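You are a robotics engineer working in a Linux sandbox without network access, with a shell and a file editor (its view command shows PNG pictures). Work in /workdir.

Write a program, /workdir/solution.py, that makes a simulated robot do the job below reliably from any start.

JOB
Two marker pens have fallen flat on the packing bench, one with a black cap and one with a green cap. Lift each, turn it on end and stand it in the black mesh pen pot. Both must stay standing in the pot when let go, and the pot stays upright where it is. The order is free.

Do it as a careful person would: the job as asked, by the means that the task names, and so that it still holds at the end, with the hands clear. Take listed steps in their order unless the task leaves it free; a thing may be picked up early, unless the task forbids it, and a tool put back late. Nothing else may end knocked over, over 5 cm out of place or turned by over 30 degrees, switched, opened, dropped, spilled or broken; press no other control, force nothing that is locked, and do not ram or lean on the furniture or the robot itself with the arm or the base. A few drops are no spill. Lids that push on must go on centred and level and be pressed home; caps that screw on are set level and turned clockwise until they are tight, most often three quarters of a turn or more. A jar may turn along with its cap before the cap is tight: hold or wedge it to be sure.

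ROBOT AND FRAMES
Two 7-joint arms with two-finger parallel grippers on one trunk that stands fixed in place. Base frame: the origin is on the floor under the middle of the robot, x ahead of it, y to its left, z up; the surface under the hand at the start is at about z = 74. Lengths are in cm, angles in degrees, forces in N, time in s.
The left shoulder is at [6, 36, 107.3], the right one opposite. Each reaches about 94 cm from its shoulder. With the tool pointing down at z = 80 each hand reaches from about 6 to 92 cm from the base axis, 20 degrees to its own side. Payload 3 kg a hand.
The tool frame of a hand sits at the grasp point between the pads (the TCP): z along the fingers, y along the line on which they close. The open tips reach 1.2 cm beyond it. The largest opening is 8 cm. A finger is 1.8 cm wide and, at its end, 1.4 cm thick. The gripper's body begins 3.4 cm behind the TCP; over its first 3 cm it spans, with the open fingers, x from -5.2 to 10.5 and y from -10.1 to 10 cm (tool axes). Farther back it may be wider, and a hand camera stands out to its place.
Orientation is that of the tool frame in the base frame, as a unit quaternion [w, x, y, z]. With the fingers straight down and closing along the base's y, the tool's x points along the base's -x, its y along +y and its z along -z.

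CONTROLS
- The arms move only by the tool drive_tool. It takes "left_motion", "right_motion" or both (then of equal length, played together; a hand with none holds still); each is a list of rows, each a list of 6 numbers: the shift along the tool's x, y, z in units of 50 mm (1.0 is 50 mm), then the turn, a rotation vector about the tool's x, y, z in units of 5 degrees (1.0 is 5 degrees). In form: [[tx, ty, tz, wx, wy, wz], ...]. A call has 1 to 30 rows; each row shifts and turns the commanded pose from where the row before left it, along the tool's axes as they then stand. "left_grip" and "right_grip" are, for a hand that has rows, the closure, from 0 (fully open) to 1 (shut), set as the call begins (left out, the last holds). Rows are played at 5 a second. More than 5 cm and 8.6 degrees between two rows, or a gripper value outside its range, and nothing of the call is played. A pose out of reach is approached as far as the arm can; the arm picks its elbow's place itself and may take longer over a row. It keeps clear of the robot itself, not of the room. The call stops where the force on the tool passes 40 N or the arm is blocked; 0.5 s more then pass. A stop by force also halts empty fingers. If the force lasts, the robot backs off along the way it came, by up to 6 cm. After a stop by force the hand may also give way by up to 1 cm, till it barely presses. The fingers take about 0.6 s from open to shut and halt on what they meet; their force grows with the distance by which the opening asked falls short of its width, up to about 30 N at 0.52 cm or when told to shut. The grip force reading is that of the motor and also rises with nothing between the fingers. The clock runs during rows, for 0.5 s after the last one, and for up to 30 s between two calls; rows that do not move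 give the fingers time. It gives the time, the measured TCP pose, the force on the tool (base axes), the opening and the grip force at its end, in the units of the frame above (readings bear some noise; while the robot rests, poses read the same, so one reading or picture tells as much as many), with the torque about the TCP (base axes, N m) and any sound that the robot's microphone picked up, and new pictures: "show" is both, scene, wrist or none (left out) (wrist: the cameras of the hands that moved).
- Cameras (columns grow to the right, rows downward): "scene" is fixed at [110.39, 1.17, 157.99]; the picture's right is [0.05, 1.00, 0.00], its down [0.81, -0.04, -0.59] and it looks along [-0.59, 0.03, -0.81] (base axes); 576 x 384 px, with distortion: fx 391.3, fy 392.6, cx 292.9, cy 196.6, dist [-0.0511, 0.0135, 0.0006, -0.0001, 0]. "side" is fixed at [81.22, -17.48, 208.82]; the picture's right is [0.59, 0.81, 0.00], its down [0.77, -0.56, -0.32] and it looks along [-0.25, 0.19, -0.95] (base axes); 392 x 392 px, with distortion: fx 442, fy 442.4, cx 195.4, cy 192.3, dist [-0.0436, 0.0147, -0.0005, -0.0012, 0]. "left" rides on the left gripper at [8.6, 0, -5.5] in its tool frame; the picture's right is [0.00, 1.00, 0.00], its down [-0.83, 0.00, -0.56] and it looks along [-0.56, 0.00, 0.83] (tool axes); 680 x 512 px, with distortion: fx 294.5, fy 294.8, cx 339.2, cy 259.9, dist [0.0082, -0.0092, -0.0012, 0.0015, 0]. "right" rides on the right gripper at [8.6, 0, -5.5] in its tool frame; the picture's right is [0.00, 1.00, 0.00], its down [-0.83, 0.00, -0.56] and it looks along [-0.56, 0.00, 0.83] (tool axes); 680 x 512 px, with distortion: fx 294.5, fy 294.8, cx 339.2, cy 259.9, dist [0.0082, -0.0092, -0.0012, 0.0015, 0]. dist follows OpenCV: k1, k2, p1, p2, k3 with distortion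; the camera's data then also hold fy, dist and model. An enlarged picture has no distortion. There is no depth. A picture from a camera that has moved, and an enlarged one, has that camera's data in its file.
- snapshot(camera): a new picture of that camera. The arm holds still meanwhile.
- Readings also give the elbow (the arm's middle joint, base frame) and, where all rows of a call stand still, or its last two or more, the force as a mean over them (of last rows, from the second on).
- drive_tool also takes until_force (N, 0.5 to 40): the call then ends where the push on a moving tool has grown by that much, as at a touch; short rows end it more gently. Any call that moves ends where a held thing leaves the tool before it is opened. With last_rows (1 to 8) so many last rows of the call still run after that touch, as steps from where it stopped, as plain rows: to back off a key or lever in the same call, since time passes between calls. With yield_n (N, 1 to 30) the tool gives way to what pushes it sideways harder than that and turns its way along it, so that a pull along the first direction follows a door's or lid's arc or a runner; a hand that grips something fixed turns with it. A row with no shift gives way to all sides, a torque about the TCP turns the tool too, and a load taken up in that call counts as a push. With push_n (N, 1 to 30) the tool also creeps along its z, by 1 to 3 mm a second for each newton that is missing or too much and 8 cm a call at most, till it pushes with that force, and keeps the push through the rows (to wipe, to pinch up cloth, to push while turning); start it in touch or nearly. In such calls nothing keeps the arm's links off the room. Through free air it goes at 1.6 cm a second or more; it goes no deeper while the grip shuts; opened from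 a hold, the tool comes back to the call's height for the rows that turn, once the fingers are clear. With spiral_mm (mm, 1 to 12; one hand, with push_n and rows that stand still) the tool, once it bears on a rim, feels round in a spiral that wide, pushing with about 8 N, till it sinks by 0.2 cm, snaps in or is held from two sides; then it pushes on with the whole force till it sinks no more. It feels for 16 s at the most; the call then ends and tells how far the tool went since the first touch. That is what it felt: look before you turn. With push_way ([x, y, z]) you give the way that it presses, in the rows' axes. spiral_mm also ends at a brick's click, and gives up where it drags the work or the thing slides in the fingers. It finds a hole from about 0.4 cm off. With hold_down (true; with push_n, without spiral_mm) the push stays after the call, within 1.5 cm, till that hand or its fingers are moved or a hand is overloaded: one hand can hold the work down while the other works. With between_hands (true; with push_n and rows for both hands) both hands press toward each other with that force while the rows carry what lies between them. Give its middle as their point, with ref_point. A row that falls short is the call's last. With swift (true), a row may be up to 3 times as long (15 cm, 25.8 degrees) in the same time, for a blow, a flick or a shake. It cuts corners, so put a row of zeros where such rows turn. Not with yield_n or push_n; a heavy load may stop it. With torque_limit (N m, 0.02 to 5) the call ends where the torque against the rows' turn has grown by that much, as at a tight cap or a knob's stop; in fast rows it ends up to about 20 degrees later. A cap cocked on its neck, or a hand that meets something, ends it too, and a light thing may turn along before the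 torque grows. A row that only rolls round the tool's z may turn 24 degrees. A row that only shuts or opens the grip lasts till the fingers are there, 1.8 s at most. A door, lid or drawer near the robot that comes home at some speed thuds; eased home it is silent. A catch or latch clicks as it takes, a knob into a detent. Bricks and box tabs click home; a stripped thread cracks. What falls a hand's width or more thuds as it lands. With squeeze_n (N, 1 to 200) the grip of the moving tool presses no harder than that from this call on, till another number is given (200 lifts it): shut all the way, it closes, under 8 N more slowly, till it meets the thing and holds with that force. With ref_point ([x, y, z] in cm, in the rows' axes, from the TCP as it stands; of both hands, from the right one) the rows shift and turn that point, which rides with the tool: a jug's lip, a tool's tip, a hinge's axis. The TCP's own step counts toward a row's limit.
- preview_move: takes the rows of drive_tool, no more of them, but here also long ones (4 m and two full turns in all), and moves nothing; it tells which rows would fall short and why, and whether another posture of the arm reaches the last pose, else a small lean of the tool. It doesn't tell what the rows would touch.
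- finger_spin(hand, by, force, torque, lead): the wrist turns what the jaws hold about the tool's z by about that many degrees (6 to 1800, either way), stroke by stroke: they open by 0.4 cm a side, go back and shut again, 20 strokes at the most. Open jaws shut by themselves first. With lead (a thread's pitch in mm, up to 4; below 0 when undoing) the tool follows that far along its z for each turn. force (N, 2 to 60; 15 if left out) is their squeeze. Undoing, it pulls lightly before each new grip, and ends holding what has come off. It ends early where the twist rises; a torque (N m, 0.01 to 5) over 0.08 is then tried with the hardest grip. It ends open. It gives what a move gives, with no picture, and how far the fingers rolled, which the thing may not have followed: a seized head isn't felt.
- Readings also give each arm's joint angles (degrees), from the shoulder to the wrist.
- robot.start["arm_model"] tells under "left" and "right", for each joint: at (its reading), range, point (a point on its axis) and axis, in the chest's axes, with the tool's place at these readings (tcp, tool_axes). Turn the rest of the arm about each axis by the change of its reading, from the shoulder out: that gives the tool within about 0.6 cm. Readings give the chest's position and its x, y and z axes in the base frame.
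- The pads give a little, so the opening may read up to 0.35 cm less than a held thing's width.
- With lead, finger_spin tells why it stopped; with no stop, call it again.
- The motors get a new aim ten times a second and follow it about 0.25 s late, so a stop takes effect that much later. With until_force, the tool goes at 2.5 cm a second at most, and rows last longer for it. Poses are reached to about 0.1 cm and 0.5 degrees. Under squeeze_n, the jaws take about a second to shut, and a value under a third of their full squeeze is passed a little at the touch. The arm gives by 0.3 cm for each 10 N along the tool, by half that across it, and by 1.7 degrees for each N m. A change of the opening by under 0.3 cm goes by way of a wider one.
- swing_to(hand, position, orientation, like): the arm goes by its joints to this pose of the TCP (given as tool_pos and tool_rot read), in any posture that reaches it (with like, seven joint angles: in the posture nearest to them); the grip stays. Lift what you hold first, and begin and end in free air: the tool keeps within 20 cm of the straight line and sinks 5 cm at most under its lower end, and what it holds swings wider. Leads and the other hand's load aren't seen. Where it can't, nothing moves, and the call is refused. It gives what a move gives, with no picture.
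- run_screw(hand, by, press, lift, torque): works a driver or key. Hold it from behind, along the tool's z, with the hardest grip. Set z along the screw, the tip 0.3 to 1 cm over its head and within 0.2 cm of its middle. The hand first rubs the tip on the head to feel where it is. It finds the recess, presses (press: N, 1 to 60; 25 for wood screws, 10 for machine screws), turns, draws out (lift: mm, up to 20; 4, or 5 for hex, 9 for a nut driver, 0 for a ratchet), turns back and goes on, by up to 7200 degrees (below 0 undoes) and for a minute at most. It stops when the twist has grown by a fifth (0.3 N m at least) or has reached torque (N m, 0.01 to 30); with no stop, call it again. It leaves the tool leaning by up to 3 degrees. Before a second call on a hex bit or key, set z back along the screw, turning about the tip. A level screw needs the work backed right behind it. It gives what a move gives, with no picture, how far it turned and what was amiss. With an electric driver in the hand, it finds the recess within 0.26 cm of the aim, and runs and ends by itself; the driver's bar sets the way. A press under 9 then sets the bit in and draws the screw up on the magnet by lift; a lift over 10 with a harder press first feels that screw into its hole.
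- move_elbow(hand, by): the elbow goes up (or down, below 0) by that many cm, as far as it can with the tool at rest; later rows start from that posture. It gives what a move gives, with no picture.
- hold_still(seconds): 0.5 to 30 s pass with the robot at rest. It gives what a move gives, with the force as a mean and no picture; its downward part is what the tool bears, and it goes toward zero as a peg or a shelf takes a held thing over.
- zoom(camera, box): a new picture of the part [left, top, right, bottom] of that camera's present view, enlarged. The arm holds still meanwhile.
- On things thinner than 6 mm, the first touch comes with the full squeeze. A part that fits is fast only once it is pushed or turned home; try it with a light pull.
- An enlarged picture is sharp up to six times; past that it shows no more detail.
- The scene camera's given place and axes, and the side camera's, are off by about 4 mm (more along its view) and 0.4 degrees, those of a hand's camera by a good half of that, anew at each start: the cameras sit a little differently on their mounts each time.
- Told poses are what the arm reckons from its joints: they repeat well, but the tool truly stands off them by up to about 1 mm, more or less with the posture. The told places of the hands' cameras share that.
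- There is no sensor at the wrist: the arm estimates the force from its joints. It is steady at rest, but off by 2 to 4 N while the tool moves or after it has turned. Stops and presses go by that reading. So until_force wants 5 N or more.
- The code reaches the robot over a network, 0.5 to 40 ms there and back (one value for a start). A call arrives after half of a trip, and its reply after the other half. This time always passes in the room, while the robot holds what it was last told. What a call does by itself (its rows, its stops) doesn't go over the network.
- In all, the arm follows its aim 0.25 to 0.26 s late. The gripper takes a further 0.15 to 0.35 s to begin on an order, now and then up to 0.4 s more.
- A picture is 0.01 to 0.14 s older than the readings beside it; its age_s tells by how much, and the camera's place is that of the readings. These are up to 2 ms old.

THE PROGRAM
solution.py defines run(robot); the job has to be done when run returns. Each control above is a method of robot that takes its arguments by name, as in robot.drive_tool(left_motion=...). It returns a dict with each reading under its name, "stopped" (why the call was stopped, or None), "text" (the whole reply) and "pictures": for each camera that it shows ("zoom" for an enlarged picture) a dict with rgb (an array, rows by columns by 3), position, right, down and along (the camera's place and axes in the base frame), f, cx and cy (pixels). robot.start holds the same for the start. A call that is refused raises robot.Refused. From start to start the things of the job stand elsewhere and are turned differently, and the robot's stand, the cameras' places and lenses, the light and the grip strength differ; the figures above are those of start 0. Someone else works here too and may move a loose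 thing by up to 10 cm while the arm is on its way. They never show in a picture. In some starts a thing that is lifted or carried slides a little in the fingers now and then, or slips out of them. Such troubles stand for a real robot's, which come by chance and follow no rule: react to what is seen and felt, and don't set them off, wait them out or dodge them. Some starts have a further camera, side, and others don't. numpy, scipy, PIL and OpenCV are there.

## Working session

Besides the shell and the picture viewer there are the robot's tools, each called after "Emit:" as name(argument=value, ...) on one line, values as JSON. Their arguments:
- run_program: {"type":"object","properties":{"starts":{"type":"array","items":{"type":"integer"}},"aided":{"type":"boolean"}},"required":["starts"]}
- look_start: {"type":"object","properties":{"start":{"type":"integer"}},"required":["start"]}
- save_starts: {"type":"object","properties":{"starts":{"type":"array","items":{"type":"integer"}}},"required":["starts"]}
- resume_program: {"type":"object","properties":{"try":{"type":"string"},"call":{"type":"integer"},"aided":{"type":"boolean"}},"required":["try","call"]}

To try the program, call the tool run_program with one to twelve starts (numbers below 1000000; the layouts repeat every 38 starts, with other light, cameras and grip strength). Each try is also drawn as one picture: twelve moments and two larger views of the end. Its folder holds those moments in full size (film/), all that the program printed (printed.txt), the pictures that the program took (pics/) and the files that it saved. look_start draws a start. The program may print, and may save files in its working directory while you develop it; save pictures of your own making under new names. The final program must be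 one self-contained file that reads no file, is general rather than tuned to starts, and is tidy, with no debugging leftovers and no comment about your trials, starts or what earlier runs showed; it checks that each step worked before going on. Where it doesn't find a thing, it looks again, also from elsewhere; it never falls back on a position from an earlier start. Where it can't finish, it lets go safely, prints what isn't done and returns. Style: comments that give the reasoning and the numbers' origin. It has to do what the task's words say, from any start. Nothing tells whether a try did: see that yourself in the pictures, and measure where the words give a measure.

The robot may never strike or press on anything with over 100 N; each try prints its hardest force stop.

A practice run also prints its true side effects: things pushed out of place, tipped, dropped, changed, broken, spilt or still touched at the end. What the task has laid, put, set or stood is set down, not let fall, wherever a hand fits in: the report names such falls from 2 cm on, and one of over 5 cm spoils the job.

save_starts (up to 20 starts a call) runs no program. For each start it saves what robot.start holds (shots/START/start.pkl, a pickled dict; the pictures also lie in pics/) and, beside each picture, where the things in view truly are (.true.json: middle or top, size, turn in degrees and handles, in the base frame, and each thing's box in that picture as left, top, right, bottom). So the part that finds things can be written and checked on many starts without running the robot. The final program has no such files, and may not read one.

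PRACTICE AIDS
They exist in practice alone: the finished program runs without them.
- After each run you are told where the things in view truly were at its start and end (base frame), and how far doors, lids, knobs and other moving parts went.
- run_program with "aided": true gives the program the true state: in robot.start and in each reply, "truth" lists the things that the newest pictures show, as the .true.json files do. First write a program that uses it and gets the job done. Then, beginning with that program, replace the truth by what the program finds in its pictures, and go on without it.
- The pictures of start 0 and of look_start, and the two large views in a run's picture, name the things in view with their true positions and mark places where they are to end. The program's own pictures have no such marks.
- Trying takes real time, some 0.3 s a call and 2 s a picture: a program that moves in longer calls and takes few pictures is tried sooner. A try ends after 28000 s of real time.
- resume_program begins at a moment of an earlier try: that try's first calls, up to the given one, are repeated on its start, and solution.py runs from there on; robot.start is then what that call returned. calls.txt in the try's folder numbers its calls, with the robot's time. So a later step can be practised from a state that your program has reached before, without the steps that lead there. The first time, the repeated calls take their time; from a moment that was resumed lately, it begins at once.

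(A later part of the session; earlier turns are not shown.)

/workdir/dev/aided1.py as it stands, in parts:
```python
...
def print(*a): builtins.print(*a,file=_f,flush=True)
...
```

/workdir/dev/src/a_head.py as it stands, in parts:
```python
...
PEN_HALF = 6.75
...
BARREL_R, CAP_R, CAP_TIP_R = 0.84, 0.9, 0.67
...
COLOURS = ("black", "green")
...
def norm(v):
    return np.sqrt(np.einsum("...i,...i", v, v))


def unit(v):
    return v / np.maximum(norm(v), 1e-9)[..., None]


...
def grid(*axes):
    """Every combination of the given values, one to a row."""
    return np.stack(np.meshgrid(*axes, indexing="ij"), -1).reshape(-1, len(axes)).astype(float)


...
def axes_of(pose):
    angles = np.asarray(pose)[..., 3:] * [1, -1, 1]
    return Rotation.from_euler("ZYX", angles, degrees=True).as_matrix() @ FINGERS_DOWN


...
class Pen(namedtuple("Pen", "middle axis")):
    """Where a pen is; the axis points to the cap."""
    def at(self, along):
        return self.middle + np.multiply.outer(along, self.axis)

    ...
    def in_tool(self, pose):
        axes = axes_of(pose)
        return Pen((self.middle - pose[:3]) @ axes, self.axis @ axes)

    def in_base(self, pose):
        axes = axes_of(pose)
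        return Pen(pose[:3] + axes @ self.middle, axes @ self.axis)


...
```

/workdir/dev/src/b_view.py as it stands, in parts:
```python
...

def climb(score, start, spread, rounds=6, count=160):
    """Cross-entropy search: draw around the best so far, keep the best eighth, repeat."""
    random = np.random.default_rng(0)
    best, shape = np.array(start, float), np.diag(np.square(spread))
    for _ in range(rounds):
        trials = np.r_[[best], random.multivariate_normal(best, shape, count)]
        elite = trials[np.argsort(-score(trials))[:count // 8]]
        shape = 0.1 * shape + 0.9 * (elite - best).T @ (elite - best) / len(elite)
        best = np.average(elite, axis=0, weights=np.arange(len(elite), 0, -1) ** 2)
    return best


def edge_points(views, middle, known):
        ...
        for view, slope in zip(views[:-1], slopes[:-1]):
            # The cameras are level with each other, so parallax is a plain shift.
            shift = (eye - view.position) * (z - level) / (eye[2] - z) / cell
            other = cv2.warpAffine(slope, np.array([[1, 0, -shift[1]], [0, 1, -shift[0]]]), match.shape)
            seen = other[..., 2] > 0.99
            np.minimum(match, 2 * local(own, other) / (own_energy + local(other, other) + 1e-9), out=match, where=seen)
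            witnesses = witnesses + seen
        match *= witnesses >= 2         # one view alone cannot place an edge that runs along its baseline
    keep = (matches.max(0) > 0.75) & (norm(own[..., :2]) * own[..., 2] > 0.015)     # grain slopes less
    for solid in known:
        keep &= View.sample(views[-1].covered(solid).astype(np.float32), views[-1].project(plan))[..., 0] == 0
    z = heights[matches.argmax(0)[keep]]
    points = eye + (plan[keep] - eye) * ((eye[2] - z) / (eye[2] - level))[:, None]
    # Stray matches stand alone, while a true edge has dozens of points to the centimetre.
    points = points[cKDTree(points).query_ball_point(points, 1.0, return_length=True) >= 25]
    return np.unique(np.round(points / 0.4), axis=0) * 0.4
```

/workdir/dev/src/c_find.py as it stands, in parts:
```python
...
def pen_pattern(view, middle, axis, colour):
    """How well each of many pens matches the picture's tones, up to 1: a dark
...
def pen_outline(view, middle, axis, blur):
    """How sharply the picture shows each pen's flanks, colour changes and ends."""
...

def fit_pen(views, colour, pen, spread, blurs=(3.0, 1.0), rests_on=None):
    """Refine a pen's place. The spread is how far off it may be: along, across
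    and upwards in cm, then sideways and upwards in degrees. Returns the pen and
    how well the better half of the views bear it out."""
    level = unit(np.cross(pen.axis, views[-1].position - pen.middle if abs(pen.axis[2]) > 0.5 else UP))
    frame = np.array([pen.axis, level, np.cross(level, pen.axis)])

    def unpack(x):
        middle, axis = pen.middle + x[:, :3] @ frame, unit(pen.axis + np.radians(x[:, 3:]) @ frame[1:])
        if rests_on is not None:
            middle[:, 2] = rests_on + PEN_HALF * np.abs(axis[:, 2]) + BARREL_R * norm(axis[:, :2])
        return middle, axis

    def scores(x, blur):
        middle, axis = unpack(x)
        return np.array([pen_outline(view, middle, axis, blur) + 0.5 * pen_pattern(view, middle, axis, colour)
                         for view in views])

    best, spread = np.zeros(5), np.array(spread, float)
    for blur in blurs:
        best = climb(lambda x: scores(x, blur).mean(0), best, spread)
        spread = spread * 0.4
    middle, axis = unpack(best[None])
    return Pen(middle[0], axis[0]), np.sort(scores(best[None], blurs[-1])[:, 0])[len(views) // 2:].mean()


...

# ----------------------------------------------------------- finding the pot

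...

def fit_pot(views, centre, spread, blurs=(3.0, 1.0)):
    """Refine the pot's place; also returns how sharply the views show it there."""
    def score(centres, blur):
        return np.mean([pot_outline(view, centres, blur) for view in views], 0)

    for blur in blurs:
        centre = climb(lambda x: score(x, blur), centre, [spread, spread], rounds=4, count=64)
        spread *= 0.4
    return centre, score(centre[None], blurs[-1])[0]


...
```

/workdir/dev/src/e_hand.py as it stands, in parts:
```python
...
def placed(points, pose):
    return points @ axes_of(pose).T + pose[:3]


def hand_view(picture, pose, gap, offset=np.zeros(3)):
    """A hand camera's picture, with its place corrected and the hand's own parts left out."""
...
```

View /workdir/dev/m1.png

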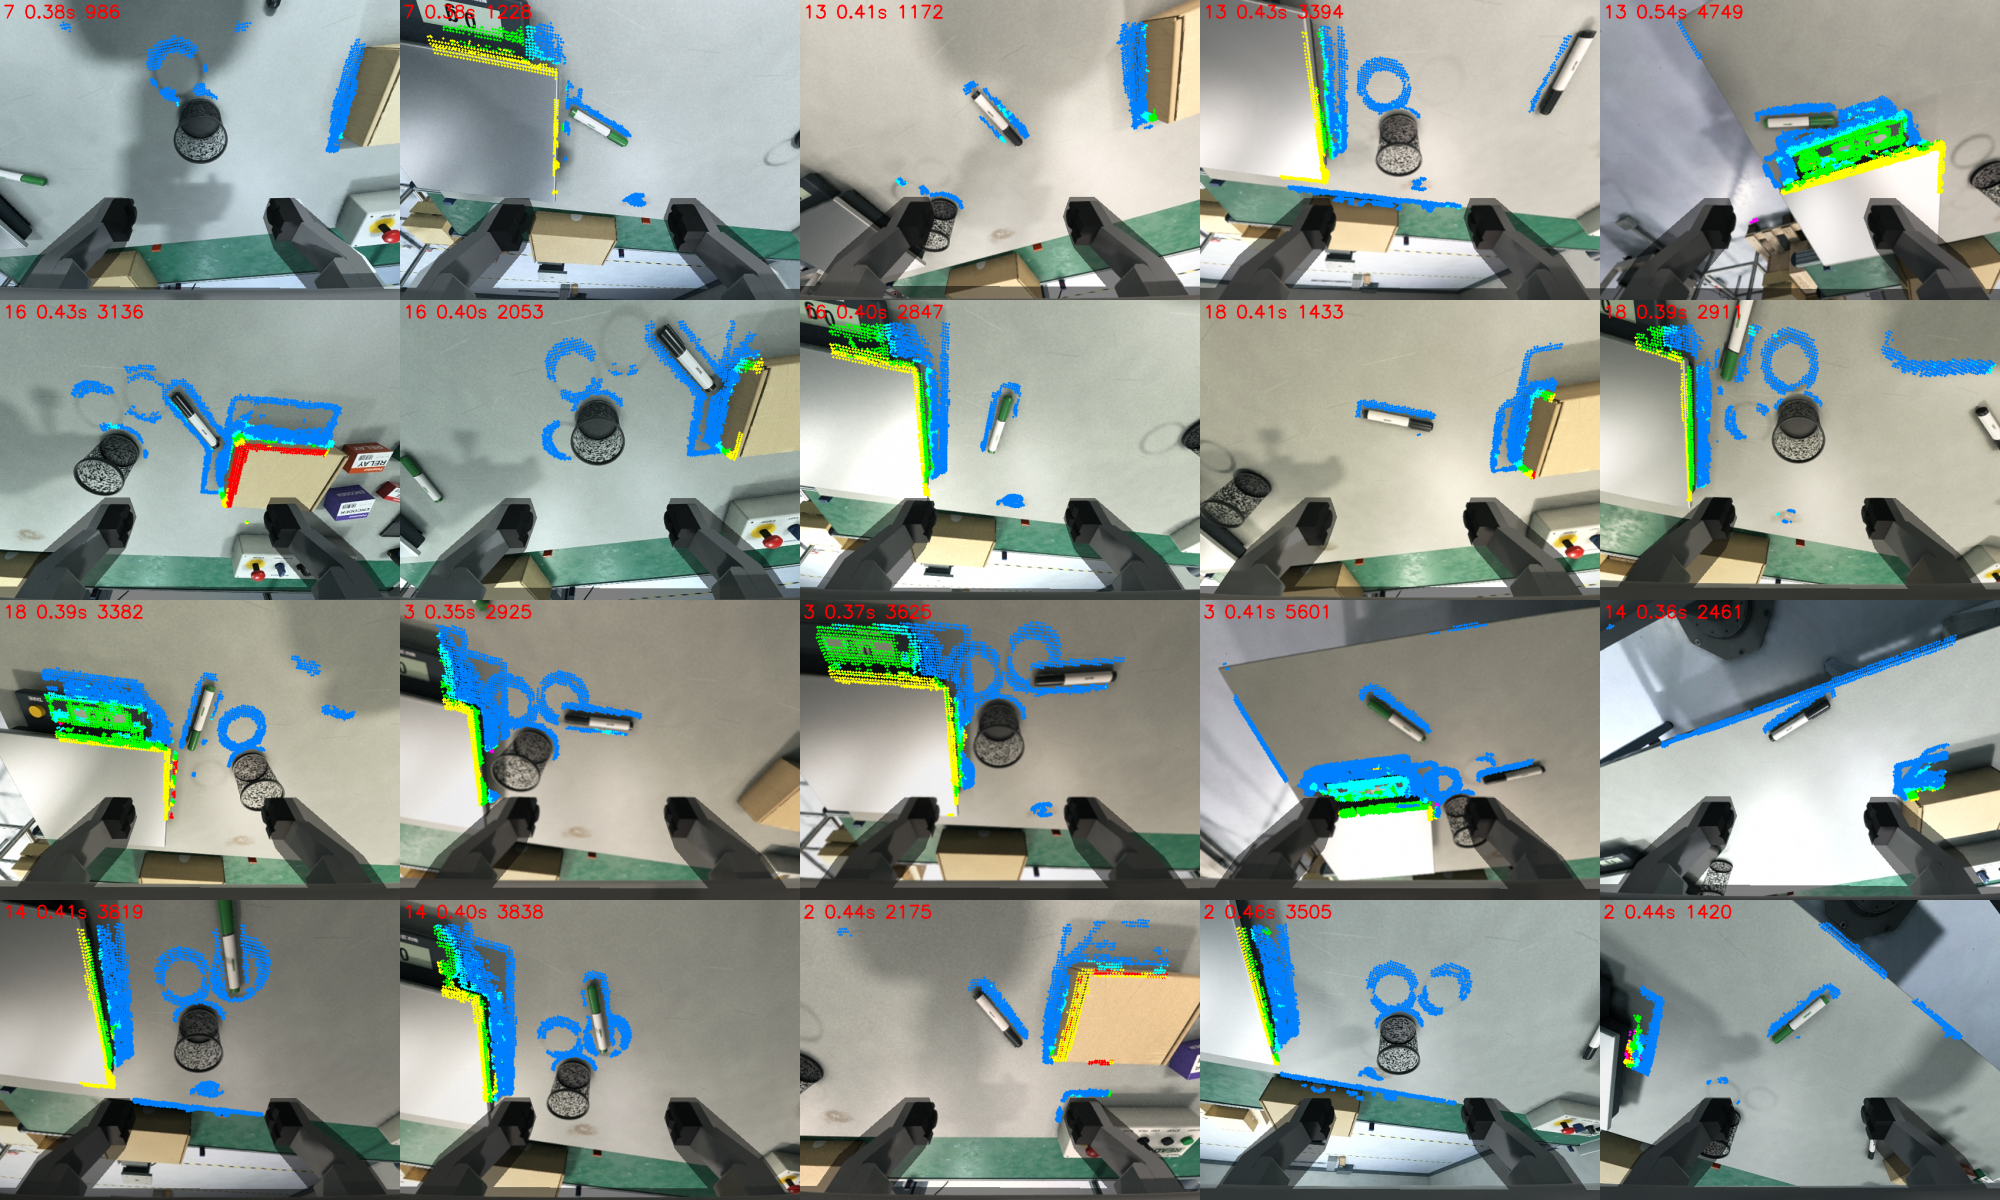

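```bash
cd /workdir/dev; python - <<'E'
s=open('src/b_view.py').read()
s=s.replace('''    keep = (matches.max(0) > 0.75) & (norm(own[..., :2]) * own[..., 2] > 0.015)     # grain slopes less
''','''    steepness = norm(own[..., :2]) * own[..., 2]
    crest = steepness > np.maximum(0.6 * cv2.dilate(steepness, np.ones((7, 7))), 0.015)    # grain slopes less
    keep = crest & (matches.max(0) > 0.75)
''').replace("return_length=True) >= 25]","return_length=True) >= 20]")
s=s.replace("def climb(score, start, spread, rounds=6, count=160)","def climb(score, start, spread, rounds=8, count=160)")
open('src/b_view.py','w').write(s)

s=open('src/c_find.py').read()
s=s.replace("blurs=(3.0, 1.0), rests_on=None):\n    \"\"\"Refine a pen","blurs=(3.0, 1.0)):\n    \"\"\"Refine a pen")
s=s.replace('''        middle, axis = pen.middle + x[:, :3] @ frame, unit(pen.axis + np.radians(x[:, 3:]) @ frame[1:])
        if rests_on is not None:
            middle[:, 2] = rests_on + PEN_HALF * np.abs(axis[:, 2]) + BARREL_R * norm(axis[:, :2])
        return middle, axis

    def scores(x, blur):
        middle, axis = unpack(x)
        return np.array([pen_outline(view, middle, axis, blur) + 0.5 * pen_pattern(view, middle, axis, colour)
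                         for view in views])
''','''        return pen.middle + x[:, :3] @ frame, unit(pen.axis + np.radians(x[:, 3:]) @ frame[1:])

    def scores(x, blur):
        return np.array([pen_score(view, *unpack(x), colour, blur) for view in views])
''')
s=s.replace('''def fit_pen(views''','''def pen_score(view, middle, axis, colour, blur):
    return pen_outline(view, middle, axis, blur) + 0.5 * pen_pattern(view, middle, axis, colour)


def fit_pen(views''')
s=s.replace('''# ----------------------------------------------------------- finding the pot''','''def fit_held_pen(view, pose, colour, held):
    """Where a pen sits in the fingers now (tool axes), and its score. It can only
    have slid and swung in the plane between the pads."""
    slide, sink, swing = grid(np.arange(-3.6, 3.7, 0.3), [-0.8, -0.4, 0, 0.4], np.arange(-90, 31, 5)).T
    turn = Rotation.from_rotvec(swing[:, None] * [0, 1, 0], degrees=True)
    away = unit(held.middle - held.axis * (held.middle @ held.axis))
    middle = placed(turn.apply(held.at(slide) + sink[:, None] * away), pose)
    axis = turn.apply(held.axis) @ axes_of(pose).T
    # From the hand's camera a swing shows only faintly, so small ones are favoured.
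    best = np.argmax(pen_score(view, middle, axis, colour, 5.0) - 0.002 * np.sqrt(25 * np.abs(swing)))
    pen, score = fit_pen([view], colour, Pen(middle[best], axis[best]), [0.2, 0.15, 0.2, 1.0, 2.5], (5.0, 1.5))
    return pen.in_tool(pose), score


# ----------------------------------------------------------- finding the pot''')
open('src/c_find.py','w').write(s)
E
cat > t_held.py <<'E'
from lib import *
D=pickle.load(open('held.pkl','rb')); rng=np.random.default_rng(1)
for d in D:
    pose,gap=d['pose'],d['gap']
    if not 1<gap<2.2 or pose[2]<88: continue
    pens=[t for t in d['truth'] if t['name']=='marker pen']; i=np.argmin([norm(t['centre']-pose[:3]) for t in pens]); t=pens[i]
    if norm(t['centre']-pose[:3])>7: continue
    o=f'{d["s"]} {d["k"]} z{pose[2]:.0f} '
    for sw,sl in((0,0),(rng.uniform(10,60),rng.uniform(-2.5,2.5))):
        t0=time.time(); v=hand_view(d['pic'],pose,gap,d['off']); dd=np.array([np.sin(np.radians(48)),0,np.cos(np.radians(48))])
        R=Rotation.from_euler('y',sw,degrees=True)
        pt,q=fit_held_pen(v,pose,COLOURS[i],Pen(R.apply(np.array([2.7,0,3.4])+sl*dd),R.apply(dd)*(2*i-1)))
        o+=f'| {norm(pt.in_base(pose).middle-t["centre"]):.2f} g{np.degrees(np.arctan(pt.axis[0]/pt.axis[2])):.1f} q{q:.2f} {time.time()-t0:.2f}s '
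    print(o)
E
python t_held.py
```

```text
126 25 z90 | 0.17 g47.6 q0.98 0.16s | 0.17 g47.6 q0.98 0.13s 
126 26 z99 | 0.23 g47.5 q0.96 0.12s | 0.23 g47.5 q0.96 0.11s 
126 28 z99 | 0.21 g47.3 q0.98 0.12s | 0.21 g47.3 q0.98 0.12s 
126 29 z97 | 0.25 g47.2 q0.94 0.12s | 0.25 g47.2 q0.94 0.12s 
126 30 z91 | 0.19 g47.6 q0.90 0.12s | 0.19 g47.6 q0.90 0.12s 
129 8 z90 | 0.18 g46.8 q0.93 0.11s | 0.18 g46.8 q0.93 0.11s 
129 10 z99 | 0.20 g46.9 q0.90 0.11s | 0.23 g46.6 q0.89 0.11s 
129 12 z99 | 0.15 g48.2 q0.97 0.12s | 0.15 g48.3 q0.97 0.12s 
129 13 z97 | 0.14 g48.6 q1.03 0.12s | 0.14 g48.6 q1.03 0.13s 
129 14 z91 | 0.24 g48.0 q0.97 0.13s | 0.51 g55.0 q0.84 0.14s 
164 7 z90 | 0.14 g46.7 q0.99 0.22s | 0.14 g46.7 q0.99 0.17s 
164 9 z100 | 0.39 g52.5 q0.98 0.12s | 0.38 g52.6 q0.98 0.11s 
164 11 z97 | 0.21 g46.3 q1.09 0.11s | 0.21 g46.3 q1.09 0.12s 
164 12 z91 | 0.16 g45.9 q1.01 0.14s | 0.16 g45.9 q1.01 0.17s 
164 24 z90 | 0.22 g49.1 q0.88 0.11s | 0.22 g49.1 q0.88 0.11s 
164 26 z99 | 0.11 g48.5 q0.91 0.11s | 0.11 g48.5 q0.91 0.13s 
164 27 z97 | 0.15 g49.2 q0.91 0.14s | 0.15 g49.2 q0.91 0.11s 
164 29 z91 | 0.26 g44.8 q0.78 0.11s | 0.27 g44.7 q0.78 0.11s 
167 8 z90 | 0.20 g47.2 q0.97 0.15s | 0.20 g47.2 q0.97 0.20s 
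167 10 z99 | 0.17 g47.2 q0.96 0.24s | 0.17 g47.2 q0.96 0.14s 
167 12 z99 | 0.16 g47.1 q0.94 0.13s | 0.16 g47.1 q0.94 0.12s 
167 13 z97 | 0.19 g47.2 q1.03 0.11s | 0.19 g47.2 q1.03 0.11s 
167 14 z91 | 0.47 g54.2 q0.88 0.11s | 0.31 g51.4 q0.89 0.11s 
167 26 z90 | 0.13 g50.1 q0.93 0.11s | 0.13 g50.1 q0.94 0.11s 
167 27 z99 | 0.15 g48.7 q0.92 0.11s | 0.16 g48.7 q0.92 0.11s 
167 29 z97 | 0.20 g49.9 q0.96 0.11s | 0.20 g49.9 q0.96 0.11s 
167 30 z91 | 0.26 g51.2 q0.91 0.11s | 0.28 g49.7 q0.93 0.11s 
88 26 z90 | 0.38 g47.2 q0.96 0.10s | 0.37 g47.4 q0.94 0.10s 
88 27 z99 | 0.17 g47.0 q0.92 0.10s | 0.17 g47.0 q0.92 0.11s 
88 29 z99 | 0.31 g46.9 q0.98 0.10s | 0.31 g46.9 q0.98 0.10s 
88 30 z97 | 0.23 g47.2 q0.95 0.10s | 0.23 g47.2 q0.95 0.10s 
88 31 z91 | 0.29 g47.3 q0.86 0.10s | 0.29 g47.4 q0.86 0.10s 
205 8 z90 | 0.19 g46.9 q1.00 0.11s | 0.19 g46.8 q1.00 0.10s 
53 8 z90 | 0.21 g46.8 q1.00 0.10s | 0.21 g46.8 q1.00 0.10s 
91 9 z90 | 0.13 g46.4 q0.97 0.13s | 0.13 g46.4 q0.98 0.14s 
```

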